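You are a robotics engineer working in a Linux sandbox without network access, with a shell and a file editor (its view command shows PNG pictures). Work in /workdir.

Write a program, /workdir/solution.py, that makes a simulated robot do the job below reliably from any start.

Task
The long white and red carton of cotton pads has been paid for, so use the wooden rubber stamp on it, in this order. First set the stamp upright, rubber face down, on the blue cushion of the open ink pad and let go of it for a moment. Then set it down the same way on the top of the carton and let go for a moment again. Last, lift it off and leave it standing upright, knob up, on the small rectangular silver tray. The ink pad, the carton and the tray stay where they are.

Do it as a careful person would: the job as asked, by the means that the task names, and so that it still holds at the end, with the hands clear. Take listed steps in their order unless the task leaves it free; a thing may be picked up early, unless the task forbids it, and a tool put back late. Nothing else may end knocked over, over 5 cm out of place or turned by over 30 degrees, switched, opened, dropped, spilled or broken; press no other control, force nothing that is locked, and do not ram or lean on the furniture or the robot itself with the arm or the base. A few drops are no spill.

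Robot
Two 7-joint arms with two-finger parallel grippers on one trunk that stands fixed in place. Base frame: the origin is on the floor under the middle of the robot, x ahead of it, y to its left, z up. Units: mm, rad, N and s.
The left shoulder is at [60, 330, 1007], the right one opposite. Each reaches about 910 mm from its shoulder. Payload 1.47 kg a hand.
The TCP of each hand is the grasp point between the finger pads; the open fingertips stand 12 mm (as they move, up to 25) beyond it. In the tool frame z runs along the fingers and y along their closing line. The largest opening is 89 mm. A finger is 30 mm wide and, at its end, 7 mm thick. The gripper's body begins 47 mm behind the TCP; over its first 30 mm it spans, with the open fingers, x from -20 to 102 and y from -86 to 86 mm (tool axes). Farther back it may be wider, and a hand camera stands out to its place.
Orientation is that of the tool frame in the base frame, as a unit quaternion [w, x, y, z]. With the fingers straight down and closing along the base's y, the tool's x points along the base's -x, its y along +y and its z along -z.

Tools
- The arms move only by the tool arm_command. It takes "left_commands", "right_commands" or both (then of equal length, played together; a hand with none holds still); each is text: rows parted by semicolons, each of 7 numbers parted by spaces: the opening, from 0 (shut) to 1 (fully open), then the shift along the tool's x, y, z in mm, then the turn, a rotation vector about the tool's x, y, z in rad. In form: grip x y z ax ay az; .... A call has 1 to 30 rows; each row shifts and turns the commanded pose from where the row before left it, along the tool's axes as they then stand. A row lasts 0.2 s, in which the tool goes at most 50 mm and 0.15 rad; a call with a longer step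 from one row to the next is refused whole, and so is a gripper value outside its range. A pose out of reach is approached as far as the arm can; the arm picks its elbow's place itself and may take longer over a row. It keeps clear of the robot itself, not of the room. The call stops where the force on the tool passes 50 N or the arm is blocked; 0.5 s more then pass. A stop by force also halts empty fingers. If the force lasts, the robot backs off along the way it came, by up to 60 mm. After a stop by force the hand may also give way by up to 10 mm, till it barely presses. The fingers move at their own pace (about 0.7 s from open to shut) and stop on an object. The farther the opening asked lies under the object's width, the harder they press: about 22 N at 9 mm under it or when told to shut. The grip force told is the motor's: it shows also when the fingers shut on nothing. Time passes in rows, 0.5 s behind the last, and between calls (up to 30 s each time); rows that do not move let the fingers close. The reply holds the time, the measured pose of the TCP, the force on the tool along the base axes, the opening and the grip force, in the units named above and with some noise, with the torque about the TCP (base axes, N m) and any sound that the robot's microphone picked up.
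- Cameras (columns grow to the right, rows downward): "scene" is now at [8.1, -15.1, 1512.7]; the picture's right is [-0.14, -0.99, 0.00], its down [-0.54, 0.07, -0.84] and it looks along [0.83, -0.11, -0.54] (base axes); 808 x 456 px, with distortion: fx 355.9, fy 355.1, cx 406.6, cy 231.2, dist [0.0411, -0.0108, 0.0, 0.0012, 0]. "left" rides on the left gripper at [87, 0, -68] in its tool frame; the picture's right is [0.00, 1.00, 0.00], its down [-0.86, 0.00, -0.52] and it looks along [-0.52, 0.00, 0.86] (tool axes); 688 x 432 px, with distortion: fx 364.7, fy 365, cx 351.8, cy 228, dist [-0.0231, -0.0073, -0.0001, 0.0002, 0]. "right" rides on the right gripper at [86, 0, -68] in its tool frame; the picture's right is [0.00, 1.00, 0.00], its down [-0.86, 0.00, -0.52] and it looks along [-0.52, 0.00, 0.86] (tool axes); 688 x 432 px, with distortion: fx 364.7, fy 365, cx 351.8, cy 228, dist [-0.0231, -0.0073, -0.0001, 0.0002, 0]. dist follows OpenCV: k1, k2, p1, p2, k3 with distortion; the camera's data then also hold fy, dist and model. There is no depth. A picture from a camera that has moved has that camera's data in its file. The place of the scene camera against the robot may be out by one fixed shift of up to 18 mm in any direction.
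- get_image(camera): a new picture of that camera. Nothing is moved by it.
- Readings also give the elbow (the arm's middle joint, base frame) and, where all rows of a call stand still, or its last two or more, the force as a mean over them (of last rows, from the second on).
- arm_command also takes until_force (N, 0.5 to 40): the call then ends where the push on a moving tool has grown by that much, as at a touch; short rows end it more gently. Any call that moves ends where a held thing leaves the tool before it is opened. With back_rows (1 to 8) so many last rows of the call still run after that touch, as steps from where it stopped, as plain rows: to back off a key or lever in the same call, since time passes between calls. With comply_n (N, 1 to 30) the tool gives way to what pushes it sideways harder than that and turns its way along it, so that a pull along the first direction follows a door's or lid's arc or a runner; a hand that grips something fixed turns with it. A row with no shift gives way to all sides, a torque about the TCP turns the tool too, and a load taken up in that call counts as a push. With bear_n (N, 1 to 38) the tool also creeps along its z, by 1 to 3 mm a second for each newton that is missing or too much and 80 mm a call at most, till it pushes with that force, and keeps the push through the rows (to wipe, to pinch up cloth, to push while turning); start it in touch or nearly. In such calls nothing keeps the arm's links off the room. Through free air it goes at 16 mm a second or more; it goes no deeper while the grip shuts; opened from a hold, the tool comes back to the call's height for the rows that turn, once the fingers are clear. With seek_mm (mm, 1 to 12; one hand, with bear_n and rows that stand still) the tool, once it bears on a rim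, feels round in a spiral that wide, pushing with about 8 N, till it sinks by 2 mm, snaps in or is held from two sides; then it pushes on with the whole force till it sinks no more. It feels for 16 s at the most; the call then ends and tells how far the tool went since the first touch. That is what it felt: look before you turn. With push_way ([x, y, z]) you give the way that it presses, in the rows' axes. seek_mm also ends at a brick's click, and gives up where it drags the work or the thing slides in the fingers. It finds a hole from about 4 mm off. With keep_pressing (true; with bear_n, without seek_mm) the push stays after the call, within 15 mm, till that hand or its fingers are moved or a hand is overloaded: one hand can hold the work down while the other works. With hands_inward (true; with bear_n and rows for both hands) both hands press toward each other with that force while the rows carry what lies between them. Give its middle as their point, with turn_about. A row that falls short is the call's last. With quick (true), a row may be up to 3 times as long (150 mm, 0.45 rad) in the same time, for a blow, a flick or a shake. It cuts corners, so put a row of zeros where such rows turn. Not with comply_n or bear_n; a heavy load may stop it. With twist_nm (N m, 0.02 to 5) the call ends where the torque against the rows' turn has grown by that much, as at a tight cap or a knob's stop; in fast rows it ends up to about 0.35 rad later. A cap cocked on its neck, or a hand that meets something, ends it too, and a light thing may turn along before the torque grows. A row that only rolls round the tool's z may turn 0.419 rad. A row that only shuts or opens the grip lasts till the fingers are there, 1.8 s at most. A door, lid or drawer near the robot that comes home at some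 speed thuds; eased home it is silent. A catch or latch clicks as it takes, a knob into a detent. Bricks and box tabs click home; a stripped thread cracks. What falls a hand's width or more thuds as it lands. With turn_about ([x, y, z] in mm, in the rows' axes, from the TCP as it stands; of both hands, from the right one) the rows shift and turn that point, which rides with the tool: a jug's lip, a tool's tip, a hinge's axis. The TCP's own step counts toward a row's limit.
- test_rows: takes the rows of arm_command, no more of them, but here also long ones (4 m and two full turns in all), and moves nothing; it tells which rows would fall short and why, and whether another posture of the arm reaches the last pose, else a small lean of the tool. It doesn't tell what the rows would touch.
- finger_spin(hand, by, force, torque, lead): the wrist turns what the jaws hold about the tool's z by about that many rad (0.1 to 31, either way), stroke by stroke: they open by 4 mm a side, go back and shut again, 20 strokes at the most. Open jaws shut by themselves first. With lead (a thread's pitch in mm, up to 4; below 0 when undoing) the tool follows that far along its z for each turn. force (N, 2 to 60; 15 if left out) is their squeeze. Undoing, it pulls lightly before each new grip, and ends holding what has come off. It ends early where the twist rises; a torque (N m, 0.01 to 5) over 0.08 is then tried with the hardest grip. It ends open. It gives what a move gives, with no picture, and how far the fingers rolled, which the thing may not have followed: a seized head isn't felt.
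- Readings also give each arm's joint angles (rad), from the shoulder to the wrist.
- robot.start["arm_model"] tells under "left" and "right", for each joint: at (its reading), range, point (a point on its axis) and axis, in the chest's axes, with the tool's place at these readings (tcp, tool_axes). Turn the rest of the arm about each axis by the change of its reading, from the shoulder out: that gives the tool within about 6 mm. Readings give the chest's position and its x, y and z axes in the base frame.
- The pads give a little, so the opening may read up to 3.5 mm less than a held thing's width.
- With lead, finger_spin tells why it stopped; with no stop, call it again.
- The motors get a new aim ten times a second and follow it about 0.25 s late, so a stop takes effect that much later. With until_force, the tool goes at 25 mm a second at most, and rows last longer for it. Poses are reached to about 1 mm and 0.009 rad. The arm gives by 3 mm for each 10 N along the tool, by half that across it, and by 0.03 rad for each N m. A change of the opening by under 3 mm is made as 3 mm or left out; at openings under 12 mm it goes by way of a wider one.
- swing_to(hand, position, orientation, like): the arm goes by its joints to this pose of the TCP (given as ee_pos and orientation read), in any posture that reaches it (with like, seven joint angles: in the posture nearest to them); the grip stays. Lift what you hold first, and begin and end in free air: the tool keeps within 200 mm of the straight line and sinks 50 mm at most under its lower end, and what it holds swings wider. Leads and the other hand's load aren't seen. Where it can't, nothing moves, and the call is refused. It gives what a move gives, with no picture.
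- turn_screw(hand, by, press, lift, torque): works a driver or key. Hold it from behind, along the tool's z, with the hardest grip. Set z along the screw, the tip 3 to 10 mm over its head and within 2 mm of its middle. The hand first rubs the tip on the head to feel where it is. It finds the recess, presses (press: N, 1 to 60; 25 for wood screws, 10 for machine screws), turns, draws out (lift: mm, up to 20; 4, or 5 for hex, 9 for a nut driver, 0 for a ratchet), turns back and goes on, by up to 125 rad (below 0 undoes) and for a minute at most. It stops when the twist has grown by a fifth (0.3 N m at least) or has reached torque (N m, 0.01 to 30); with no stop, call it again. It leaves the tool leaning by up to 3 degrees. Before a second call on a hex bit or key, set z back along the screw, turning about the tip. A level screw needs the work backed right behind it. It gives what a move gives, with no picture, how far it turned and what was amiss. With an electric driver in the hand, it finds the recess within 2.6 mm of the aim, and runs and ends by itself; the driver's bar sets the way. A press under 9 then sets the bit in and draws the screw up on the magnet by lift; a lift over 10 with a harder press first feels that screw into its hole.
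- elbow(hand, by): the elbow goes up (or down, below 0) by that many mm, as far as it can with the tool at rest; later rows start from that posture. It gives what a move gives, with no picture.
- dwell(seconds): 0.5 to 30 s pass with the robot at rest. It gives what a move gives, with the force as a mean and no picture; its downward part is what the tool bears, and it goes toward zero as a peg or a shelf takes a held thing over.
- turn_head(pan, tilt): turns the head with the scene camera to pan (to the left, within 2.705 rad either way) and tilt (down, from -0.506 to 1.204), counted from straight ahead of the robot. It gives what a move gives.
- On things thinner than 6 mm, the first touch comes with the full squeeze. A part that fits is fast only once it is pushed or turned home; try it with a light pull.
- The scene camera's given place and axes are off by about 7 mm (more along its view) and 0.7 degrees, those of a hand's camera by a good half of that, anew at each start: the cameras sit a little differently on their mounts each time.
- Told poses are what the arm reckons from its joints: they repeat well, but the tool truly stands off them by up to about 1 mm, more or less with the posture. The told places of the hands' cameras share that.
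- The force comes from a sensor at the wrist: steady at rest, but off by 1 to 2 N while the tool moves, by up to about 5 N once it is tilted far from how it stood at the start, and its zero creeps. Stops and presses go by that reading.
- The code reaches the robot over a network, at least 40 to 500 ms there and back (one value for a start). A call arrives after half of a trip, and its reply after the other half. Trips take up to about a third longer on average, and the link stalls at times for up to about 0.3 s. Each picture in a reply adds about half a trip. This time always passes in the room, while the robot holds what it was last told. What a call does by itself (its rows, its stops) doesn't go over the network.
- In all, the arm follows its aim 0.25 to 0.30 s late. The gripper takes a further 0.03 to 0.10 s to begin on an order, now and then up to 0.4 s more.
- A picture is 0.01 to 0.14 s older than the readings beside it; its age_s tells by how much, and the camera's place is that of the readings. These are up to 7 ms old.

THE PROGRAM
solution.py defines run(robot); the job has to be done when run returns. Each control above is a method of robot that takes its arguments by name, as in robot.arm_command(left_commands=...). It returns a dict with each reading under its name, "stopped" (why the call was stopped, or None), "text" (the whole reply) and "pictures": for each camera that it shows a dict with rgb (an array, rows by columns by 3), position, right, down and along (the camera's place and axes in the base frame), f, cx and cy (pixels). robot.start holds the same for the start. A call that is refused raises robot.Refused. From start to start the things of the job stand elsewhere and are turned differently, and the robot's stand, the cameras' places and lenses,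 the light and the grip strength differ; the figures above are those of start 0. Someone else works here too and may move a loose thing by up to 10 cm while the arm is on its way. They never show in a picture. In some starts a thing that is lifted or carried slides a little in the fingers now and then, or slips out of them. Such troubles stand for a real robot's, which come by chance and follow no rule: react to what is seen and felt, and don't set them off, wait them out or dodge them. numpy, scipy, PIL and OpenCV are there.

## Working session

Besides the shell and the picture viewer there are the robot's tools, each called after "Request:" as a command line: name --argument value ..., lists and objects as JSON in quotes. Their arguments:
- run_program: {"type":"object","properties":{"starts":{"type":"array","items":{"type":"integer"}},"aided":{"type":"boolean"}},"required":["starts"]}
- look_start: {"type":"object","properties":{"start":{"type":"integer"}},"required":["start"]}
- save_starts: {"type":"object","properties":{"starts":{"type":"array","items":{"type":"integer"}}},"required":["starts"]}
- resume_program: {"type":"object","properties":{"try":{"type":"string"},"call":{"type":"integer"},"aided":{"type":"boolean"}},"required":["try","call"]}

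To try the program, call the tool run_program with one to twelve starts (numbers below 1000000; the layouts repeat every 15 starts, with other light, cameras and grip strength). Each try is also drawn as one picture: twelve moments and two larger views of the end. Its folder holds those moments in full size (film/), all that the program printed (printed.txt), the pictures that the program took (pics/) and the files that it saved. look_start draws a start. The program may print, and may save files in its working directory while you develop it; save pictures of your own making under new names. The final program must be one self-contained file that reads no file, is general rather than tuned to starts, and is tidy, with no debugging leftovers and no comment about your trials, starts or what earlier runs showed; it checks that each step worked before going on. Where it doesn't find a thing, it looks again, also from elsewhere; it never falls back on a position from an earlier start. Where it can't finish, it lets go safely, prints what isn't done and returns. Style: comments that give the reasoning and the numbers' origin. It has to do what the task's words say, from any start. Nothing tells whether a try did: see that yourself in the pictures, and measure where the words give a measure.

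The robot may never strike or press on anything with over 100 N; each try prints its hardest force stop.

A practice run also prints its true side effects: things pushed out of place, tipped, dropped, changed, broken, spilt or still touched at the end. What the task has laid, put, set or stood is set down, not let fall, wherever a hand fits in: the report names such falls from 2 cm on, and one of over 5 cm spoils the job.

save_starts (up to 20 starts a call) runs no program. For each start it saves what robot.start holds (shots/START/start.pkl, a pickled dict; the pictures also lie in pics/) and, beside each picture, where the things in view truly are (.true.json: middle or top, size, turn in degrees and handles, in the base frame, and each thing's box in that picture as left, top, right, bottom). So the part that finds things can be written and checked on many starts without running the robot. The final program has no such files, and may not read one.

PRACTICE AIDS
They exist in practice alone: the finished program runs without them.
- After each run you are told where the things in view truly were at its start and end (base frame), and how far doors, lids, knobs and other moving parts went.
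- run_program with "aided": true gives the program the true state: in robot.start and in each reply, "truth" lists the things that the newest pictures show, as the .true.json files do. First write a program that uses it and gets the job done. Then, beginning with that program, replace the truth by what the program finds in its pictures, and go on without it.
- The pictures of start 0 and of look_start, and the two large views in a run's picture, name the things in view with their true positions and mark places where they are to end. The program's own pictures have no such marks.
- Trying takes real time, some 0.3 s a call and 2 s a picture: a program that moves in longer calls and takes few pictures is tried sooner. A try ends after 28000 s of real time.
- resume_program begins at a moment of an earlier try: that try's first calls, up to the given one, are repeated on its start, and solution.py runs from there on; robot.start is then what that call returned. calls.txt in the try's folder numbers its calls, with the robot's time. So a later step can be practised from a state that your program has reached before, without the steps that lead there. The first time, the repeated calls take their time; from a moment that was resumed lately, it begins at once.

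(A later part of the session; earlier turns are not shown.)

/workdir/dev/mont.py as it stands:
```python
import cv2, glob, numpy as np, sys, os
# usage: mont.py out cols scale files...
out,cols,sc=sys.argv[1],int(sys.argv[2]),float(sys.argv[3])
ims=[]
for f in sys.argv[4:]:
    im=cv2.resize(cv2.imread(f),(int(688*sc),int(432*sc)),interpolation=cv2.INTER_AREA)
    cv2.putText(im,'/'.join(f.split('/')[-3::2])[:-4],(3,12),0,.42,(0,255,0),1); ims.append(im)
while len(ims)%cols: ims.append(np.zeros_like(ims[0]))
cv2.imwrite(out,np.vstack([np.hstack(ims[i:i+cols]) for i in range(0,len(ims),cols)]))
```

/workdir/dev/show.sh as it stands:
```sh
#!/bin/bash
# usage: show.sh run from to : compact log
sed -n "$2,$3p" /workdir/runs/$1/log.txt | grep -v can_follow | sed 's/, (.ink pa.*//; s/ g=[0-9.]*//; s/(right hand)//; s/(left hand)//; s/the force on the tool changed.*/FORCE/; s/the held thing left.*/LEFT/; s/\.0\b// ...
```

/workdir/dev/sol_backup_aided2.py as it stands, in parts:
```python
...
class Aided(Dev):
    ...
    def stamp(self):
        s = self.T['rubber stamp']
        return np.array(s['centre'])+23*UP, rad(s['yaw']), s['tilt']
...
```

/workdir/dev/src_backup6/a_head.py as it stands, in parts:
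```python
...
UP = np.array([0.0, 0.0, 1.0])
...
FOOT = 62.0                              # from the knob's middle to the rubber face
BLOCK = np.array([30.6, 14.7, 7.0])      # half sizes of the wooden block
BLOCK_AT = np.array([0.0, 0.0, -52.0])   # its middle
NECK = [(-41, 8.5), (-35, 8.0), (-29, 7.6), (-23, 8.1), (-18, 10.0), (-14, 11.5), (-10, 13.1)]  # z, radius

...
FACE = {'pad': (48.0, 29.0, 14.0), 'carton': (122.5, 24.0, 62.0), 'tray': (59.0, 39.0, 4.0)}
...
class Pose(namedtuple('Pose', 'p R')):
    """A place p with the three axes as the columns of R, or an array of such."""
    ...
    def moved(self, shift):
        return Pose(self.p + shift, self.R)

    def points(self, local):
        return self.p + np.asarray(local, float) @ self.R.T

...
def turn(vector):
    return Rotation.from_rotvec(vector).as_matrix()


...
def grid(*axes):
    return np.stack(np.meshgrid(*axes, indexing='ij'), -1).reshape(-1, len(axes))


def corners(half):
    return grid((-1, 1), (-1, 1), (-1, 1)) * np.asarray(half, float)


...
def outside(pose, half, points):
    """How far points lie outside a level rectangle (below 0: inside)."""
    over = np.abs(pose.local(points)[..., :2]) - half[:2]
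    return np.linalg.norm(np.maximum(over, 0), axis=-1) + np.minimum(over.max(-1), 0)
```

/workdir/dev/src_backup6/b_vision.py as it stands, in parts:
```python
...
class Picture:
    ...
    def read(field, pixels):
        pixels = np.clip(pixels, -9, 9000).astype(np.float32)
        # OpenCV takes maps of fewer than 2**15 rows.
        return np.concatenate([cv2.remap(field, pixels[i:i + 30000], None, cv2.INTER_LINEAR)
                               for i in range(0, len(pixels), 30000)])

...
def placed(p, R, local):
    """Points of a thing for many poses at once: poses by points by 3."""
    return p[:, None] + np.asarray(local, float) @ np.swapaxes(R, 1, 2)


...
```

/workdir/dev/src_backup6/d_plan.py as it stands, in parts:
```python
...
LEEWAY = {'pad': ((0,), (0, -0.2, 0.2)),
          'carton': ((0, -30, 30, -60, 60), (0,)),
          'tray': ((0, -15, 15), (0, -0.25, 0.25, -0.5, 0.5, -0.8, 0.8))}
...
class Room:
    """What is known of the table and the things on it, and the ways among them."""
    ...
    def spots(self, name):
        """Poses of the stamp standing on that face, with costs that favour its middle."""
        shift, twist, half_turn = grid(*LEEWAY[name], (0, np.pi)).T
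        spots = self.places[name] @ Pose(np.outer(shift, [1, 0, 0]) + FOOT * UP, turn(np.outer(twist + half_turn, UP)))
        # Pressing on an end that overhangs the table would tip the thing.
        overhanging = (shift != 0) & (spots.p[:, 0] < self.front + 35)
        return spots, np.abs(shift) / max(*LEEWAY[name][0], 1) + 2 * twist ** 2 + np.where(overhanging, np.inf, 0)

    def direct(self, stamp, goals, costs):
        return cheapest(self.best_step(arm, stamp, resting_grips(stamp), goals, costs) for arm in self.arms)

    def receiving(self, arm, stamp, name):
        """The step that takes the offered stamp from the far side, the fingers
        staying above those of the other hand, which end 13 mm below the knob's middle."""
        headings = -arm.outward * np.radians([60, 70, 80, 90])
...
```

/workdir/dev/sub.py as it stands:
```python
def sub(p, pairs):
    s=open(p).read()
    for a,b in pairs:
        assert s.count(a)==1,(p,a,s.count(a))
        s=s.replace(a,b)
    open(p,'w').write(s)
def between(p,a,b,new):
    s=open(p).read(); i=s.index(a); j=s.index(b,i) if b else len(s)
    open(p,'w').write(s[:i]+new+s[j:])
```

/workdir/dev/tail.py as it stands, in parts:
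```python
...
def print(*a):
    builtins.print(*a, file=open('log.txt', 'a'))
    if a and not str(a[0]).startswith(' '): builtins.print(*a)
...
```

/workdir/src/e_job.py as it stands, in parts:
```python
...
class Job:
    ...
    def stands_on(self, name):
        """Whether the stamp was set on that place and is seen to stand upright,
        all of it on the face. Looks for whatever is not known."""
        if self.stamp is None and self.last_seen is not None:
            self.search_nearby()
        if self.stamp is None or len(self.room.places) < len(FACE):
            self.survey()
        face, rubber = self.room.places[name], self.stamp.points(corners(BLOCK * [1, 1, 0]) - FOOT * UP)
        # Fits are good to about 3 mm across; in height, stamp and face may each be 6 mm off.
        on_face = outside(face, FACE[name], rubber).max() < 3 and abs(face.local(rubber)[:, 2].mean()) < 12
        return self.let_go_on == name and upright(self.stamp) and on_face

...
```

View /tmp/a.png

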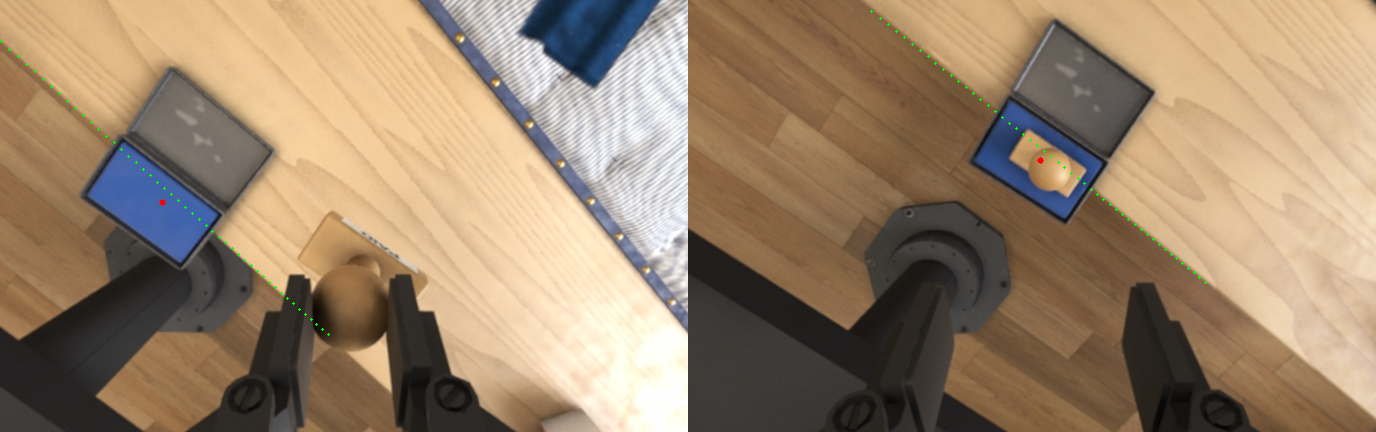

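```bash
cd /workdir/runs/024_start307; ls pics/*.png | xargs -n1 basename | tr '\n' ' '; echo; sed -n '38,110p' calls.txt | awk '{printf "%s:%s:%s ", $1,$2,substr($4,1,5)}'; cd pics; python3 /workdir/dev/mont.py /tmp/a.png 4 0.55 $(ls $PWD/*.png | sed -n '15,34p')
```

```text
000_left.png 000_right.png 000_scene.png 002_left.png 005_right.png 007_left.png 009_right.png 012_left.png 014_right.png 018_left.png 021_left.png 030_left.png 039_left.png 041_left.png 044_left.png 046_left.png 059_left.png 061_left.png 065_right.png 067_right.png 071_left.png 074_left.png 085_left.png 088_left.png 092_right.png 094_right.png 096_right.png 099_right.png 109_left.png 111_left.png 115_right.png 117_right.png 119_right.png 121_right.png 138_right.png 140_right.png 144_left.png 146_left.png 154_left.png 162_left.png 164_left.png 
38:94.9:arm_c 39:98.0:arm_c 40:99.3:arm_c 41:100.6:arm_c 42:100.8:test_ 43:103.7:arm_c 44:105.0:arm_c 45:106.9:arm_c 46:108.8:swing 47:109.0:get_i 48:111.2:swing 49:111.4:get_i 50:118.6:swing 51:121.1:swing 52:121.3:get_i 53:122.8:swing 54:123.0:get_i 55:127.3:swing 56:129.3:swing 57:129.5:get_i 58:134.1:arm_c 59:134.2:get_i 60:136.2:arm_c 61:139.2:arm_c 62:140.4:arm_c 63:142.4:arm_c 64:142.5:test_ 65:144.3:arm_c 66:145.9:arm_c 67:147.7:arm_c 68:148.8:swing 69:149.0:get_i 70:151.2:swing 71:151.4:get_i 72:159.6:swing 73:162.1:swing 74:162.3:get_i 75:163.9:swing 76:164.1:get_i 77:167.9:swing 78:168.1:get_i 79:171.7:arm_c 80:171.9:get_i 81:173.8:arm_c 82:176.7:arm_c 83:178.0:arm_c 84:179.3:arm_c 85:181.9:arm_c 86:185.9:swing 87:189.0:swing 88:189.1:get_i 89:191.4:swing 90:191.6:get_i 91:198.7:swing 92:200.6:swing 93:200.8:get_i 94:202.3:swing 95:202.5:get_i 96:205.6:swing 97:205.7:get_i 98:209.3:arm_c 99:209.5:get_i 100:211.9:arm_c 101:214.8:arm_c 102:216.6:arm_c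 103:218.6:arm_c 104:218.8:test_ 105:225.6:arm_c 106:229.7:arm_c 107:230.6:arm_c 108:235.6:arm_c 109:237.9:arm_c 110:239.6:arm_c 
```

View /tmp/a.png

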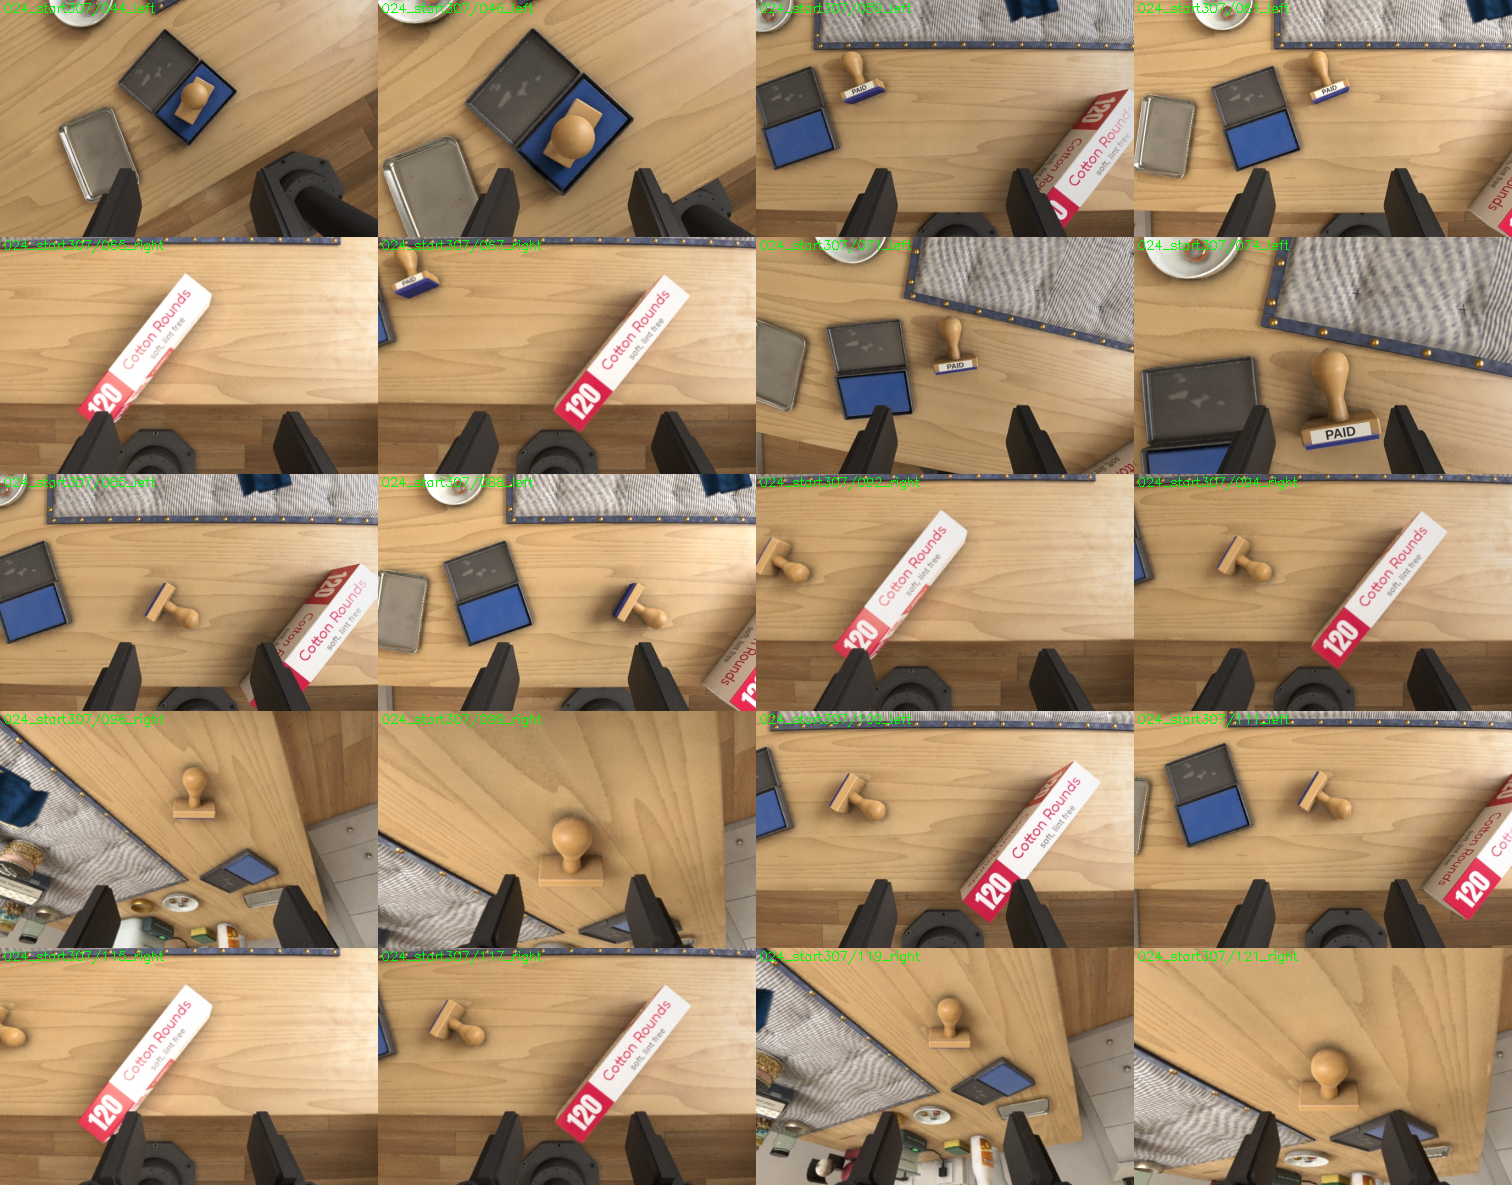

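```bash
cd /workdir; python3 - <<'E'
exec(open('dev/sub.py').read())
sub('src/d_plan.py',[('''        """Poses of the stamp standing on that face, with costs that favour its middle."""
        shift, twist, half_turn = grid(*LEEWAY[name], (0, np.pi)).T
        spots = self.places[name] @ Pose(np.outer(shift, [1, 0, 0]) + FOOT * UP, turn(np.outer(twist + half_turn, UP)))
        # Pressing on an end that overhangs the table would tip the thing.
        overhanging = (shift != 0) & (spots.p[:, 0] < self.front + 35)
        return spots, np.abs(shift) / max(*LEEWAY[name][0], 1) + 2 * twist ** 2 + np.where(overhanging, np.inf, 0)
''','''        """Poses of the stamp standing on that face, with costs that favour its middle.

        Pressing on a part that overhangs the table would tip the thing. So near
        the table's edge they lie further in, with 5 mm of the face left to spare.
        """
        face = self.places[name]
        middle = face.moved([np.clip(self.front + 20 - face.p[0], 0, FACE[name][1] - BLOCK[1] - 5), 0, FOOT])
        shift, twist, half_turn = grid(*LEEWAY[name], (0, np.pi)).T
        spots = middle @ Pose(np.outer(shift, [1, 0, 0]), turn(np.outer(twist + half_turn, UP)))
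        unsafe = outside(face, FACE[name], placed(*spots, RUBBER)).max(1) > -4.5
        unsafe |= (shift != 0) & (spots.p[:, 0] < self.front + 35)
        return spots, np.abs(shift) / max(*LEEWAY[name][0], 1) + 2 * twist ** 2 + np.where(unsafe, np.inf, 0)
''')])
sub('src/e_job.py',[("self.stamp.points(corners(BLOCK * [1, 1, 0]) - FOOT * UP)","self.stamp.points(RUBBER)")])
sub('src/a_head.py',[("""NECK = [""","""RUBBER = np.array([(x * BLOCK[0], y * BLOCK[1], -FOOT) for x in (-1, 1) for y in (-1, 1)])  # its face's corners
NECK = [""")])
E
sed -n 20,30p src/a_head.py; grep -n "LEEWAY = " -B3 -A3 src/d_plan.py
cat > dev/tspots.py <<'E'
exec(open('/workdir/dev/lib2.py').read())
r=Room([]); r.front=540.; r.table=800.
for name in FACE:
    for x in (700,560,545,529):
        n=[]
        for yaw in np.radians([0,30,60,95,140]):
            r.places[name]=Pose(np.array([x,0,800+FACE[name][2]]),turn(yaw*UP))
            s,c=r.spots(name); i=c.argmin(); n.append((int(np.isfinite(c).sum()),len(c),round(s.p[i,0]-x,1),round(s.p[i,2])))
        print(name,x,n)
E
python3 dev/tspots.py | sed 's/np.float64//g'
```

```text
# The stamp's own frame has its origin in the middle of the knob, z pointing
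# away from the rubber and x along the block.
KNOB = 15.9                              # radius of the knob
FOOT = 62.0                              # from the knob's middle to the rubber face
BLOCK = np.array([30.6, 14.7, 7.0])      # half sizes of the wooden block
BLOCK_AT = np.array([0.0, 0.0, -52.0])   # its middle
RUBBER = np.array([(x * BLOCK[0], y * BLOCK[1], -FOOT) for x in (-1, 1) for y in (-1, 1)])  # its face's corners
NECK = [(-41, 8.5), (-35, 8.0), (-29, 7.6), (-23, 8.1), (-18, 10.0), (-14, 11.5), (-10, 13.1)]  # z, radius

# Half length and half width of the face that the stamp is set on, and the
21-
22-# Shifts along a face and turns on it that leave the whole block on it, with
23-# 8 mm or more to spare. The tray is wide enough for any turn, if only just.
24:LEEWAY = {'pad': ((0,), (0, -0.2, 0.2)),
25-          'carton': ((0, -30, 30, -60, 60), (0,)),
26-          'tray': ((0, -15, 15), (0, -0.25, 0.25, -0.5, 0.5, -0.8, 0.8))}
27-
pad 700 [(6, 6, (0.0), 876), (6, 6, (0.0), 876), (6, 6, (0.0), 876), (6, 6, (0.0), 876), (6, 6, (0.0), 876)]
pad 560 [(6, 6, (0.0), 876), (6, 6, (0.0), 876), (6, 6, (0.0), 876), (6, 6, (0.0), 876), (6, 6, (0.0), 876)]
pad 545 [(6, 6, (9.3), 876), (2, 6, (9.3), 876), (2, 6, (9.3), 876), (2, 6, (9.3), 876), (2, 6, (9.3), 876)]
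pad 529 [(6, 6, (9.3), 876), (2, 6, (9.3), 876), (2, 6, (9.3), 876), (2, 6, (9.3), 876), (2, 6, (9.3), 876)]
carton 700 [(10, 10, (0.0), 924), (10, 10, (0.0), 924), (10, 10, (0.0), 924), (10, 10, (0.0), 924), (10, 10, (0.0), 924)]
carton 560 [(6, 10, (0.0), 924), (6, 10, (0.0), 924), (6, 10, (0.0), 924), (2, 10, (0.0), 924), (6, 10, (0.0), 924)]
carton 545 [(6, 10, (4.3), 924), (6, 10, (4.3), 924), (4, 10, (4.3), 924), (2, 10, (4.3), 924), (4, 10, (4.3), 924)]
carton 529 [(4, 10, (4.3), 924), (4, 10, (4.3), 924), (2, 10, (4.3), 924), (2, 10, (4.3), 924), (4, 10, (4.3), 924)]
tray 700 [(42, 42, (0.0), 866), (42, 42, (0.0), 866), (42, 42, (0.0), 866), (42, 42, (0.0), 866), (42, 42, (0.0), 866)]
tray 560 [(28, 42, (0.0), 866), (14, 42, (0.0), 866), (14, 42, (0.0), 866), (14, 42, (0.0), 866), (14, 42, (0.0), 866)]
tray 545 [(14, 42, (15.0), 866), (6, 42, (15.0), 866), (2, 42, (15.0), 866), (2, 42, (15.0), 866), (6, 42, (15.0), 866)]
tray 529 [(14, 42, (19.3), 866), (6, 42, (19.3), 866), (2, 42, (19.3), 866), (2, 42, (19.3), 866), (6, 42, (19.3), 866)]
```

```bash
cd /workdir; python3 - <<'E'
exec(open('dev/sub.py').read())
sub('src/a_head.py',[("""RUBBER = np.array([(x * BLOCK[0], y * BLOCK[1], -FOOT) for x in (-1, 1) for y in (-1, 1)])  # its face's corners
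NECK = [(-41, 8.5), (-35, 8.0), (-29, 7.6), (-23, 8.1), (-18, 10.0), (-14, 11.5), (-10, 13.1)]  # z, radius
""","""NECK = [(-41, 8.5), (-35, 8.0), (-29, 7.6), (-23, 8.1), (-18, 10.0), (-14, 11.5), (-10, 13.1)]  # z, radius
RUBBER = np.array([(x * BLOCK[0], y * BLOCK[1], -FOOT) for x in (-1, 1) for y in (-1, 1)])      # corners
""")])
E
dev/build.sh tail; awk 'length>120' src/*.py | wc -l
```

```text
1444 solution.py
0
```

Request:
run_program --starts '[306,400,401,402,403,404,405,406,407,408,409,410]' --aided true

```text
start 306: the program ran to its end; ended at 370 s after 180 calls; force stops 0; side effects: none; picture: runs/025_start306/film.png
truly, at the start (base frame, mm): rubber stamp middle [618.0, -351.0, 839.0], turned 43.0 degrees; ink pad top [577.0, -17.0, 814.0], turned -65.0 degrees; cotton pad carton middle [615.0, -565.0, 831.0], turned 70.0 degrees; silver tray top [618.0, 283.0, 804.0], turned -99.0 degrees; ink pad middle [610.0, -2.0, 808.0], turned -65.0 degrees
truly, at the end (base frame, mm): rubber stamp middle [616.0, 286.0, 843.0], turned -126.0 degrees; ink pad top [577.0, -17.0, 814.0], turned -65.0 degrees; cotton pad carton middle [615.0, -566.0, 831.0], turned 70.0 degrees; silver tray top [618.0, 283.0, 804.0], turned -99.0 degrees; silver display tray middle [618.0, 283.0, 804.0], turned -99.0 degrees
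truly, parts that move: spray bottle trigger turns from 0 (shut) to 20 (open) degrees: -0 at the start, -0 to -0 on the way, -0 at the end; coil winder crank turns from 0 (shut) to 360 (open) degrees: 0 at the start, 0 to 0 on the way, 0 at the end; copper wire reel turns from 0 (shut) to 360 (open) degrees: 0 at the start, 0 to 0 on the way, 0 at the end; punch case lid turns from 0 (shut) to 105 (open) degrees: -0 at the start, -0 to -0 on the way, -0 at the end
The stamp stands on the ink pad.
The stamp stands on the carton.
The stamp has slipped out of the right hand.
The stamp has slipped out of the right hand.
The right hand did not arrive: out of reach.
The right arm refused a move: it found no way there; nothing moved
The stamp has slipped out of the right hand.
The stamp stands on the tray.

start 400: the program ran to its end; ended at 324 s after 127 calls; force stops 0; side effects: none; picture: runs/025_start400/film.png
truly, at the start (base frame, mm): rubber stamp middle [564.0, -261.0, 839.0], turned 57.0 degrees; ink pad top [616.0, -103.0, 814.0], turned -105.0 degrees; cotton pad carton middle [763.0, -605.0, 831.0], turned -93.0 degrees; silver tray top [645.0, 325.0, 804.0], turned 67.0 degrees; ink pad middle [651.0, -112.0, 808.0], turned -105.0 degrees; silver display tray middle [645.0, 325.0, 804.0], turned 67.0 degrees
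truly, at the end (base frame, mm): rubber stamp middle [639.0, 311.0, 843.0], turned -140.0 degrees; ink pad top [616.0, -103.0, 814.0], turned -105.0 degrees; cotton pad carton middle [761.0, -605.0, 831.0], turned -92.0 degrees; silver tray top [645.0, 325.0, 804.0], turned 67.0 degrees; silver display tray middle [645.0, 325.0, 804.0], turned 67.0 degrees
truly, parts that move: punch guide turns from 0 (shut) to 100 (open) degrees: -0 at the start, -0 to -0 on the way, -0 at the end; copper wire reel turns from 0 (shut) to 360 (open) degrees: 0 at the start, 0 to 0 on the way, 0 at the end; coil winder crank turns from 0 (shut) to 360 (open) degrees: 0 at the start, 0 to 0 on the way, 0 at the end; punch case lid turns from 0 (shut) to 105 (open) degrees: -0 at the start, -0 to -0 on the way, -0 at the end
The stamp stands on the ink pad.
The stamp has slipped out of the right hand.
The stamp met nothing to stand on.
The stamp stands on the carton.
The stamp stands on the tray.

start 401: the program ran to its end; ended at 159 s after 74 calls; force stops 0; side effects: none; picture: runs/025_start401/film.png
truly, at the start (base frame, mm): rubber stamp middle [614.0, -212.0, 839.0], turned -74.0 degrees; ink pad top [696.0, -61.0, 814.0], turned 92.0 degrees; cotton pad carton middle [768.0, -315.0, 831.0], turned -74.0 degrees; silver tray top [650.0, 189.0, 804.0], turned 164.0 degrees; silver display tray middle [650.0, 189.0, 804.0], turned 164.0 degrees; ink pad middle [660.0, -62.0, 808.0], turned 92.0 degrees
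truly, at the end (base frame, mm): rubber stamp middle [650.0, 182.0, 843.0], turned -14.0 degrees; ink pad top [696.0, -61.0, 814.0], turned 92.0 degrees; cotton pad carton middle [768.0, -315.0, 831.0], turned -74.0 degrees; silver tray top [650.0, 189.0, 804.0], turned 164.0 degrees
truly, parts that move: copper wire reel turns from 0 (shut) to 360 (open) degrees: 0 at the start, 0 to 0 on the way, 0 at the end; coil winder crank turns from 0 (shut) to 360 (open) degrees: 0 at the start, 0 to 0 on the way, 0 at the end
The stamp stands on the ink pad.
The stamp stands on the carton.
The stamp stands on the tray.

start 402: the program ran to its end; ended at 176 s after 82 calls; force stops 0; side effects: none; picture: runs/025_start402/film.png
truly, at the start (base frame, mm): rubber stamp middle [696.0, -108.0, 839.0], turned -13.0 degrees; ink pad top [552.0, -73.0, 814.0], turned -173.0 degrees; cotton pad carton middle [664.0, -509.0, 831.0], turned -98.0 degrees; silver tray top [633.0, 306.0, 804.0], turned 102.0 degrees; ink pad middle [557.0, -109.0, 808.0], turned -173.0 degrees
truly, at the end (base frame, mm): rubber stamp middle [632.0, 306.0, 843.0], turned -64.0 degrees; ink pad top [553.0, -73.0, 814.0], turned -173.0 degrees; cotton pad carton middle [664.0, -510.0, 831.0], turned -98.0 degrees; silver tray top [633.0, 306.0, 804.0], turned 102.0 degrees; silver display tray middle [633.0, 306.0, 804.0], turned 102.0 degrees
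truly, parts that move: coil winder crank turns from 0 (shut) to 360 (open) degrees: 0 at the start, 0 to 0 on the way, 0 at the end; punch case lid turns from 0 (shut) to 105 (open) degrees: -0 at the start, -0 to -0 on the way, -0 at the end; copper wire reel turns from 0 (shut) to 360 (open) degrees: 0 at the start, 0 to 0 on the way, 0 at the end; punch guide turns from 0 (shut) to 100 (open) degrees: -0 at the start, -0 to -0 on the way, -0 at the end
The stamp stands on the ink pad.
The stamp stands on the carton.
The stamp stands on the tray.

start 403: the program ran to its end; ended at 415 s after 181 calls; force stops 0; side effects: none; picture: runs/025_start403/film.png
truly, at the start (base frame, mm): rubber stamp middle [710.0, -269.0, 839.0], turned -26.0 degrees; ink pad top [616.0, -10.0, 814.0], turned 155.0 degrees; cotton pad carton middle [629.0, -343.0, 831.0], turned 1.0 degrees; silver tray top [603.0, 181.0, 804.0], turned -107.0 degrees; silver display tray middle [603.0, 181.0, 804.0], turned -107.0 degrees; ink pad middle [601.0, -43.0, 808.0], turned 155.0 degrees
truly, at the end (base frame, mm): rubber stamp middle [603.0, 179.0, 843.0], turned 88.0 degrees; ink pad top [616.0, -10.0, 814.0], turned 155.0 degrees; cotton pad carton middle [629.0, -343.0, 831.0], turned 1.0 degrees; silver tray top [603.0, 181.0, 804.0], turned -107.0 degrees; silver display tray middle [603.0, 181.0, 804.0], turned -107.0 degrees
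truly, parts that move: punch case lid turns from 0 (shut) to 105 (open) degrees: -0 at the start, -0 to -0 on the way, -0 at the end; coil winder crank turns from 0 (shut) to 360 (open) degrees: 0 at the start, 0 to 0 on the way, 0 at the end
The stamp stands on the ink pad.
The stamp has slipped out of the right hand.
The stamp stands on the carton.
The stamp has slipped out of the right hand.
The stamp is not where it was expected.
The stamp stands on the tray.

start 404: the program ran to its end; ended at 178 s after 74 calls; force stops 0; side effects: none; picture: runs/025_start404/film.png
truly, at the start (base frame, mm): rubber stamp middle [660.0, -169.0, 839.0], turned 171.0 degrees; ink pad top [539.0, -131.0, 814.0], turned -172.0 degrees; cotton pad carton middle [601.0, -404.0, 831.0], turned -131.0 degrees; silver tray top [644.0, 141.0, 804.0], turned 131.0 degrees; ink pad middle [544.0, -167.0, 808.0], turned -172.0 degrees; silver display tray middle [644.0, 141.0, 804.0], turned 131.0 degrees
truly, at the end (base frame, mm): rubber stamp middle [644.0, 141.0, 843.0], turned -63.0 degrees; ink pad top [539.0, -131.0, 814.0], turned -172.0 degrees; cotton pad carton middle [601.0, -404.0, 831.0], turned -131.0 degrees; silver tray top [644.0, 141.0, 804.0], turned 130.0 degrees; ink pad middle [544.0, -167.0, 808.0], turned -172.0 degrees
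truly, parts that move: spray bottle trigger turns from 0 (shut) to 20 (open) degrees: -0 at the start, -0 to -0 on the way, -0 at the end; coil winder crank turns from 0 (shut) to 360 (open) degrees: 0 at the start, 0 to 0 on the way, 0 at the end; copper wire reel turns from 0 (shut) to 360 (open) degrees: 0 at the start, 0 to 0 on the way, 0 at the end
The stamp stands on the ink pad.
The stamp stands on the carton.
The stamp stands on the tray.

start 405: the program ran to its end; ended at 212 s after 94 calls; force stops 0; side effects: none; picture: runs/025_start405/film.png
truly, at the start (base frame, mm): rubber stamp middle [758.0, -297.0, 839.0], turned 78.0 degrees; ink pad top [694.0, -6.0, 814.0], turned -16.0 degrees; cotton pad carton middle [645.0, -417.0, 831.0], turned -68.0 degrees; silver tray top [772.0, 187.0, 804.0], turned 13.0 degrees; ink pad middle [704.0, 29.0, 808.0], turned -16.0 degrees
truly, at the end (base frame, mm): rubber stamp middle [759.0, 187.0, 843.0], turned 0.0 degrees; ink pad top [695.0, -6.0, 814.0], turned -16.0 degrees; cotton pad carton middle [645.0, -417.0, 831.0], turned -68.0 degrees; silver tray top [772.0, 187.0, 804.0], turned 13.0 degrees
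truly, parts that move: coil winder crank turns from 0 (shut) to 360 (open) degrees: 0 at the start, 0 to 0 on the way, 0 at the end; copper wire reel turns from 0 (shut) to 360 (open) degrees: 0 at the start, 0 to 0 on the way, 0 at the end; punch case lid turns from 0 (shut) to 105 (open) degrees: -0 at the start, -0 to -0 on the way, -0 at the end
The stamp stands on the ink pad.
The stamp has slipped out of the right hand.
The stamp stands on the carton.
The stamp stands on the tray.

start 406: the program ran to its end; ended at 171 s after 74 calls; force stops 0; side effects: none; picture: runs/025_start406/film.png
truly, at the start (base frame, mm): rubber stamp middle [663.0, -254.0, 839.0], turned 21.0 degrees; ink pad top [628.0, -23.0, 814.0], turned -166.0 degrees; cotton pad carton middle [773.0, -473.0, 831.0], turned -85.0 degrees; silver tray top [719.0, 146.0, 804.0], turned -90.0 degrees; ink pad middle [637.0, -58.0, 808.0], turned -166.0 degrees; silver display tray middle [719.0, 146.0, 804.0], turned -90.0 degrees
truly, at the end (base frame, mm): rubber stamp middle [716.0, 148.0, 843.0], turned -76.0 degrees; ink pad top [629.0, -23.0, 814.0], turned -166.0 degrees; cotton pad carton middle [773.0, -473.0, 831.0], turned -85.0 degrees; silver tray top [719.0, 146.0, 804.0], turned -90.0 degrees
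truly, parts that move: copper wire reel turns from 0 (shut) to 360 (open) degrees: 0 at the start, 0 to 0 on the way, 0 at the end; coil winder crank turns from 0 (shut) to 360 (open) degrees: 0 at the start, 0 to 0 on the way, 0 at the end; punch guide turns from 0 (shut) to 100 (open) degrees: -0 at the start, -0 to -0 on the way, -0 at the end; punch case lid turns from 0 (shut) to 105 (open) degrees: -0 at the start, -0 to -0 on the way, -0 at the end
The stamp stands on the ink pad.
The stamp stands on the carton.
The stamp stands on the tray.

start 407: the program ran to its end; ended at 168 s after 76 calls; force stops 0; side effects: none; picture: runs/025_start407/film.png
truly, at the start (base frame, mm): rubber stamp middle [541.0, 25.0, 839.0], turned 146.0 degrees; ink pad top [554.0, 209.0, 814.0], turned -103.0 degrees; cotton pad carton middle [717.0, -112.0, 831.0], turned -90.0 degrees; silver tray top [682.0, 524.0, 804.0], turned -82.0 degrees; ink pad middle [589.0, 201.0, 808.0], turned -103.0 degrees
truly, at the end (base frame, mm): rubber stamp middle [679.0, 525.0, 843.0], turned 112.0 degrees; ink pad top [554.0, 208.0, 814.0], turned -103.0 degrees; cotton pad carton middle [717.0, -112.0, 831.0], turned -90.0 degrees; silver tray top [682.0, 524.0, 804.0], turned -82.0 degrees; ink pad middle [589.0, 200.0, 808.0], turned -103.0 degrees; silver display tray middle [682.0, 524.0, 804.0], turned -82.0 degrees
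truly, parts that move: coil winder crank turns from 0 (shut) to 360 (open) degrees: 0 at the start, 0 to 0 on the way, 0 at the end; punch case lid turns from 0 (shut) to 105 (open) degrees: -0 at the start, -0 to -0 on the way, -0 at the end; ultrasonic cleaner lid turns from 0 (shut) to 98 (open) degrees: -0 at the start, -0 to -0 on the way, -0 at the end
The stamp stands on the ink pad.
The stamp stands on the carton.
The stamp stands on the tray.

start 408: the program ran to its end; ended at 167 s after 81 calls; force stops 0; side effects: none; picture: runs/025_start408/film.png
truly, at the start (base frame, mm): rubber stamp middle [556.0, -438.0, 839.0], turned 171.0 degrees; ink pad top [557.0, -204.0, 814.0], turned -105.0 degrees; cotton pad carton middle [647.0, -456.0, 831.0], turned -80.0 degrees; silver tray top [679.0, 232.0, 804.0], turned 87.0 degrees; ink pad middle [592.0, -213.0, 808.0], turned -105.0 degrees
truly, at the end (base frame, mm): rubber stamp middle [678.0, 234.0, 843.0], turned -79.0 degrees; ink pad top [557.0, -204.0, 814.0], turned -105.0 degrees; cotton pad carton middle [647.0, -456.0, 831.0], turned -80.0 degrees; silver tray top [679.0, 232.0, 804.0], turned 87.0 degrees; ink pad middle [592.0, -213.0, 808.0], turned -105.0 degrees; spray bottle trigger middle [815.0, 612.0, 1025.0], turned to -0.0 degrees (shut 0.0, open 20.0)
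truly, parts that move: spray bottle trigger turns from 0 (shut) to 20 (open) degrees: -0 at the start, -0 to -0 on the way, -0 at the end; coil winder crank turns from 0 (shut) to 360 (open) degrees: 0 at the start, 0 to 0 on the way, 0 at the end; copper wire reel turns from 0 (shut) to 360 (open) degrees: 0 at the start, 0 to 0 on the way, 0 at the end; punch case lid turns from 0 (shut) to 105 (open) degrees: -0 at the start, -0 to -0 on the way, -0 at the end
The stamp stands on the ink pad.
The stamp stands on the carton.
The stamp stands on the tray.

start 409: the program ran to its end; ended at 305 s after 127 calls; force stops 0; side effects: none; picture: runs/025_start409/film.png
truly, at the start (base frame, mm): rubber stamp middle [662.0, -235.0, 839.0], turned -167.0 degrees; ink pad top [702.0, 91.0, 814.0], turned 79.0 degrees; cotton pad carton middle [674.0, -477.0, 831.0], turned -113.0 degrees; silver tray top [714.0, 245.0, 804.0], turned 19.0 degrees; ink pad middle [666.0, 98.0, 808.0], turned 79.0 degrees
truly, at the end (base frame, mm): rubber stamp middle [715.0, 244.0, 843.0], turned 6.0 degrees; ink pad top [701.0, 90.0, 814.0], turned 79.0 degrees; cotton pad carton middle [674.0, -477.0, 831.0], turned -113.0 degrees; silver tray top [714.0, 245.0, 804.0], turned 19.0 degrees
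truly, parts that move: spray bottle trigger turns from 0 (shut) to 20 (open) degrees: -0 at the start, -0 to -0 on the way, -0 at the end
The stamp stands on the ink pad.
The stamp has slipped out of the right hand.
The stamp has slipped out of the right hand.
The stamp stands on the carton.
The stamp has slipped out of the right hand.
The stamp stands on the tray.

start 410: the program ran to its end; ended at 172 s after 75 calls; force stops 0; side effects: none; picture: runs/025_start410/film.png
truly, at the start (base frame, mm): rubber stamp middle [659.0, -349.0, 839.0], turned -100.0 degrees; ink pad top [632.0, -47.0, 814.0], turned -165.0 degrees; cotton pad carton middle [665.0, -606.0, 831.0], turned 53.0 degrees; silver tray top [655.0, 117.0, 804.0], turned -86.0 degrees; ink pad middle [642.0, -82.0, 808.0], turned -165.0 degrees
truly, at the end (base frame, mm): rubber stamp middle [656.0, 118.0, 843.0], turned -71.0 degrees; ink pad top [634.0, -47.0, 814.0], turned -165.0 degrees; cotton pad carton middle [665.0, -606.0, 831.0], turned 53.0 degrees; silver tray top [655.0, 117.0, 804.0], turned -86.0 degrees
truly, parts that move: coil winder crank turns from 0 (shut) to 360 (open) degrees: 0 at the start, 0 to 0 on the way, 0 at the end; copper wire reel turns from 0 (shut) to 360 (open) degrees: 0 at the start, 0 to 0 on the way, 0 at the end; punch guide turns from 0 (shut) to 100 (open) degrees: -0 at the start, -0 to -0 on the way, -0 at the end; hole press ram slides from 0 (shut) to 28 (open) mm: 0 at the start, 0 to 0 on the way, 0 at the end
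The stamp stands on the ink pad.
The stamp stands on the carton.
The stamp stands on the tray.
```

```bash
cd /workdir; n=$(grep -n "met nothing" runs/025_start400/log.txt | head -1 | cut -d: -f1); dev/show.sh 025_start400 $((n-18)) $((n+42)) | grep -v "look_down_on\|swing1"
```

```text
  TAKE right cost 10.7 tilt 16/74 roll 138/19 goal ([763,-604.9,923.2],'yaw',87.7,'lean',0)
   pic 20 take [('rubber',[678,-262,816],-124,89)
     find_stamp (1,([661.4,-252.7,808.6],'yaw',-123.3,'lean',90),0.69) 1.8s
     accept ([661.7,-252.8,808.2],'yaw',-123.3,'lean',90) 0.69 0.69
   145.7 r arm_c5  p=[645.6,-242.7,890.8] h147 t16 F=[-0.2,0.2,-0.2] w=62.5 
   pic 21 take [('rubber',[678,-262,816],-124,89)
     accept ([660.5,-251.9,812.6],'yaw',-123.4,'lean',90) 0.72 0.71
   148.6 r arm_c3  p=[648.4,-243.2,879] h147 t16 F=[-0.2,0,-0.3] w=48.4 
   151.7 r arm_c11 ['until_force'] p=[660.5,-251.6,827.1] h147 t16 F=[0,0.2,-0.6] w=48.4 
   153 r arm_c1  p=[660.4,-251.9,827.6] h147 t16 F=[0,0.3,0.1] w=31.2 
   155.1 r arm_c6  p=[659.9,-252.1,891.6] h147 t16 F=[-0.2,0.2,-1] w=31.2 
   162.4 r arm_c30  p=[741.7,-579.8,963] h8 t57 F=[-0.4,0,-1.6] w=30.8 
   164.3 r arm_c4  p=[747.3,-604.1,956.6] h-3 t74 F=[0.6,0.2,-2.7] w=30.8 
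   165.4 r arm_c1 ['until_force'] p=[749,-604.3,958.1] h-3 t74 F=[0.4,0.1,-2.5] w=30.8 
   172.1 r arm_c29 ['until_force'] p=[748.2,-604.3,913.1] h-2 t75 F=[0.4,-0.1,-2.4] w=30.8 
   174.7 r arm_c8 ['bear_n'] p=[747.8,-604.6,897.7] h-2 t75 F=[0.6,-0.3,-2.5] w=30.8 
The stamp met nothing to stand on.
   176.6 r arm_c5  p=[748.4,-603.9,958.5] h-2 t75 F=[0.4,-0.1,-2.4] w=30.8 
   183.9 r arm_c30  p=[709.5,-301.5,891.2] h126 t3 F=[-0.1,-0.3,-1] w=30.8 
   185.9 r arm_c4  p=[660.9,-251.7,890.7] h147 t16 F=[-0.4,0.1,-0.8] w=30.8 
   188 r arm_c6 ['until_force'] p=[660.6,-251.9,868.8] h147 t16 F=[0,0.2,-0.3] w=30.8 ["stopped in row 6 : FORCE
   189.5 r arm_c30 ['until_force'] p=[660.8,-251.9,868.7] h147 t16 F=[0,-0.1,-0.2] w=30.8 ["stopped in row 3 : FORCE
   192 r arm_c8 ['bear_n'] p=[661.4,-252.2,868.3] h147 t16 F=[-1.1,0.5,3.5] w=30.8 
   194 r arm_c1  p=[661.3,-252.3,868.4] h147 t16 F=[-0.4,0.1,-0.3] w=62.5 
   196.4 r dwell1  p=[661.3,-252.3,868.3] h147 t16 F=[-0.2,0.2,-0.3] w=62.5 
   198.7 r arm_c7  p=[640.4,-238.8,1015.7] h146 t16 F=[-0.3,0.3,-0.6] w=62.5 
     find_stamp (2,([634.3,-235.8,815.3],'yaw',-121.3,'lean',90),0.72) 5.1s
     refit carton True 1.14 [-1.6,-0.1,0] [761.4,-604.9,861.2]
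  TAKE right cost 11 tilt 16/74 roll 129/20 goal ([761.4,-605,923.2],'yaw',88.3,'lean',0)
   pic 26 take [('rubber',[654,-247,816],-122,89)
     find_stamp (1,([636.3,-238.5,808.8],'yaw',-121.5,'lean',90),0.68) 1.4s
     accept ([636.2,-238.4,809],'yaw',-121.5,'lean',90) 0.68 0.68
   224.7 r arm_c5  p=[622.6,-225.2,891.3] h138 t16 F=[-0.4,0.2,-0.5] w=62.5 
   pic 27 take [('rubber',[654,-247,816],-122,89)
     accept ([635.7,-237.4,812.8],'yaw',-121.1,'lean',90) 0.7 0.68
   227.4 r arm_c3  p=[624.6,-227.8,879.6] h138 t16 F=[-0.4,0.1,-0.5] w=48.4 
   230.6 r arm_c11 ['until_force'] p=[635.8,-237.8,826.7] h139 t16 F=[-0.3,0.4,0.2] w=48.4 
   231.9 r arm_c1  p=[636,-237.4,827.4] h139 t16 F=[-0.4,-0.1,0] w=30.8 
   234.1 r arm_c6  p=[635,-237.1,891.7] h139 t16 F=[-0.4,0.2,-1.1] w=30.8 
   241.4 r arm_c30  p=[739.4,-579.3,964.9] h7 t57 F=[-0.1,0,-1.5] w=30.8 
   243.1 r arm_c4  p=[746.5,-605.2,958.5] h-2 t74 F=[0.5,0.2,-2.3] w=30.8 
   244.2 r arm_c1 ['until_force'] p=[746.6,-604.4,957] h-2 t75 F=[0.5,0.1,-2.4] w=30.8 
   250.6 r arm_c28 ['until_force'] p=[746.5,-604.9,919.5] h-2 t74 F=[1.1,0.1,-1.3] w=30.8 ["stopped in row 27 : FORCE
   253.1 r arm_c8 ['bear_n'] p=[746.5,-604.9,919.1] h-2 t75 F=[1.2,0,1.9] w=30.8 
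   254.8 r arm_c1  p=[746.4,-604.9,919.1] h-2 t75 F=[0.4,0.2,-1.8] w=62 
   257.2 r dwell1  p=[746.4,-605,919.2] h-2 t75 F=[0.4,0.1,-1.8] w=62 
   258.9 r arm_c4  p=[678.5,-605.7,934.1] h-2 t74 F=[0.2,0.1,-2.2] w=62 
   pic 28 look_back [('rubber',[760,-607,901],88,0)
```

```bash
cd /workdir; n=$(grep -n "did not arrive" runs/025_start306/log.txt | head -1 | cut -d: -f1); dev/show.sh 025_start306 $((n-17)) $((n+22)) q; ls dev
```

```text
     find_stamp (2,([756.7,-382.9,815.7],'yaw',-32.8,'lean',97.2),0.68) 3.8s
   208.8 r swing1  p=[450.7,-419.3,1150.1] h0 t15 F=[0.5,-0.3,-0.2] w=62.3 q=[-0.23,-0.44,-0.03,2.02,0.06,1.31,-0.26] 
   210.6 l swing1  p=[571.8,214.3,1041.1] h-0 t31 F=[-0.7,0.6,0.5] w=88.7 q=[0.18,-0.19,0.08,2.23,-0.21,0.58,0.4] 
   pic 29 look_down_on [('rubber',[768,-365,816],-34,92)
   213.2 l swing1  p=[572.5,353.4,1041.8] h-0 t31 F=[-0.7,0,0.5] w=88.7 q=[-0.03,-0.24,-0.02,2.29,0.04,0.56,-0.08] 
   pic 30 look_down_on [('rubber',[768,-365,816],-34,92)
     refit tray True 1.12 [0.2,-0,0] [620.1,284,805.8]
   215.5 l swing1  p=[449.8,419.2,1150.4] h-0 t15 F=[-0.5,0.1,-0.1] w=88.7 q=[-0.23,-0.44,-0.03,2.02,0.06,1.31,-0.26] 
  TAKE right cost 18.5 tilt 8/89 roll -128/-32 goal ([620.1,284,867.8],'yaw',111.1,'lean',0)
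   220 r swing1  p=[737.4,-397.2,1021.7] h-132 t8 F=[-0.2,0.1,0.3] w=62.3 q=[-0.13,0.79,-0.03,0.77,0.14,1.51,2.15] 
   pic 31 take [('rubber',[768,-365,816],-34,92)
     find_stamp (1,([759.4,-382.9,812.2],'yaw',-32.4,'lean',90),0.64) 1.6s
     accept ([759.2,-383.1,812.5],'yaw',-32.4,'lean',90) 0.64 0.64
   224 r arm_c5  p=[739.2,-382.5,894.5] h-133 t5 F=[-0.2,0.1,-0.1] w=62.3 q=[-0.07,0.98,-0.06,0.76,0.1,1.48,2.2] 
   pic 32 take [('rubber',[768,-365,816],-34,92)
     accept ([758.2,-383.4,815.3],'yaw',-32.7,'lean',90) 0.68 0.66
   226.6 r arm_c6  p=[752.1,-383.9,888.3] h-133 t5 F=[-0.4,0.3,0.4] w=48.4 q=[-0.09,1.18,-0.05,0.42,0.1,1.62,2.21] ['right hand out of reach,approached as far as the arm 
The right hand did not arrive: out of reach.
   227.7 r arm_c1  p=[752,-383.8,888.4] h-133 t5 F=[-0.4,0.3,0.4] w=62.3 q=[-0.09,1.18,-0.05,0.42,0.1,1.62,2.21] 
   229.8 r arm_c6  p=[697.7,-383.5,1021.2] h-133 t5 F=[-0.5,0,-0.1] w=62.3 q=[-0.1,0.77,-0.01,0.75,0.06,1.68,2.22] 
   233.5 r swing1  p=[450.1,-419.8,1149.8] h-0 t15 F=[0.2,-0.2,0] w=62.3 q=[-0.22,-0.44,-0.03,2.02,0.05,1.31,-0.26] 
   236 l swing1  p=[572.3,215.1,1041.6] h0 t31 F=[-0.4,0.2,0.6] w=88.7 q=[0.18,-0.19,0.07,2.23,-0.22,0.58,0.4] 
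   pic 33 look_down_on [('rubber',[768,-365,816],-34,92)
   238.7 l swing1  p=[572.9,353,1041.3] h-0 t31 F=[-0.5,0.2,0.4] w=88.7 q=[-0.04,-0.24,-0.01,2.29,0.04,0.55,-0.08] 
   pic 34 look_down_on [('rubber',[768,-365,816],-34,92)
     refit tray True 1.12 [-0.8,0.1,0] [619.3,284.2,805.8]
   240.9 l swing1  p=[449.7,419,1150.1] h0 t15 F=[-0.8,0,0.2] w=88.7 q=[-0.22,-0.45,-0.03,2.03,0.05,1.31,-0.26] 
  TAKE right cost 19.7 tilt 8/82 roll -128/-42 goal ([617.1,269.3,867.8],'yaw',96.1,'lean',0)
   244.6 r swing1  p=[739.1,-397.7,1021.7] h-133 t8 F=[-0.5,0.2,0.3] w=62.3 q=[-0.12,0.8,-0.06,0.75,0.16,1.52,2.16] 
   pic 35 take [('rubber',[768,-365,816],-34,92)
     find_stamp (1,([759.2,-383.1,812],'yaw',-32.4,'lean',90),0.61) 1.4s
     accept ([759.2,-383.1,811.9],'yaw',-32.4,'lean',90) 0.61 0.61
   249.2 r arm_c5  p=[753.4,-388.5,894.8] h-133 t8 F=[-0.1,-0.1,0.1] w=62.3 q=[-0.11,0.82,-0.01,1.07,0.13,1.17,2.15] 
   pic 36 take [('rubber',[768,-365,816],-34,92)
     accept ([757.1,-383.9,816.4],'yaw',-33.3,'lean',90) 0.66 0.64
   252.2 r arm_c3  p=[753.1,-388.8,883.3] h-133 t8 F=[0,0,0] w=48.4 q=[-0.11,0.82,-0.02,1.1,0.14,1.14,2.15] 
   255.1 r arm_c11 ['until_force'] p=[757.9,-383,829.1] h-133 t8 F=[-0.2,0,0.2] w=48.4 q=[-0.1,0.9,-0.02,1.13,0.15,1.03,2.14] 
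   256.2 r arm_c1  p=[757.9,-383.1,829.3] h-133 t8 F=[0,-0.1,0.1] w=30.7 q=[-0.1,0.9,-0.02,1.13,0.15,1.03,2.15] 
   258.2 r arm_c6  p=[758.2,-382.9,891.8] h-134 t8 F=[-0.4,-0.3,-0.5] w=30.4 q=[-0.09,0.84,-0.03,1.04,0.14,1.18,2.17] 
   260.3 r arm_c6  p=[725.7,-380,1053.2] h-134 t8 F=[-0.5,-0.2,-0.2] w=30.4 q=[-0.1,0.73,-0.04,0.78,0.14,1.56,2.21] 
aided1.py
aided1_lib.py
aided2.py
base.py
build.sh
cam.py
data.py
errs.py
layouts.py
lib.py
lib2.py
mont.py
ratings.py
ratio.py
shifts.pkl
show.sh
sol_backup_aided2.py
src_backup1
src_backup2
src_backup3
src_backup4
src_backup5
src_backup6
sub.py
surveys.pkl
t1.py
t10.py
t11.py
t12.py
t13.py
t14.py
t15.py
t16.py
t2.py
t20.py
t21.py
t22.py
t220.py
t23.py
t24.py
t25.py
t3.py
t30.py
t306.py
t31.py
t32.py
t33.py
t34.py
t35.py
t36.py
t37.py
t38.py
t39.py
t4.py
t40.py
t5.py
t6.py
t7.py
t8.py
t9.py
tail.py
tail_carry.py
tail_drop.py
takes.py
tspots.py
```

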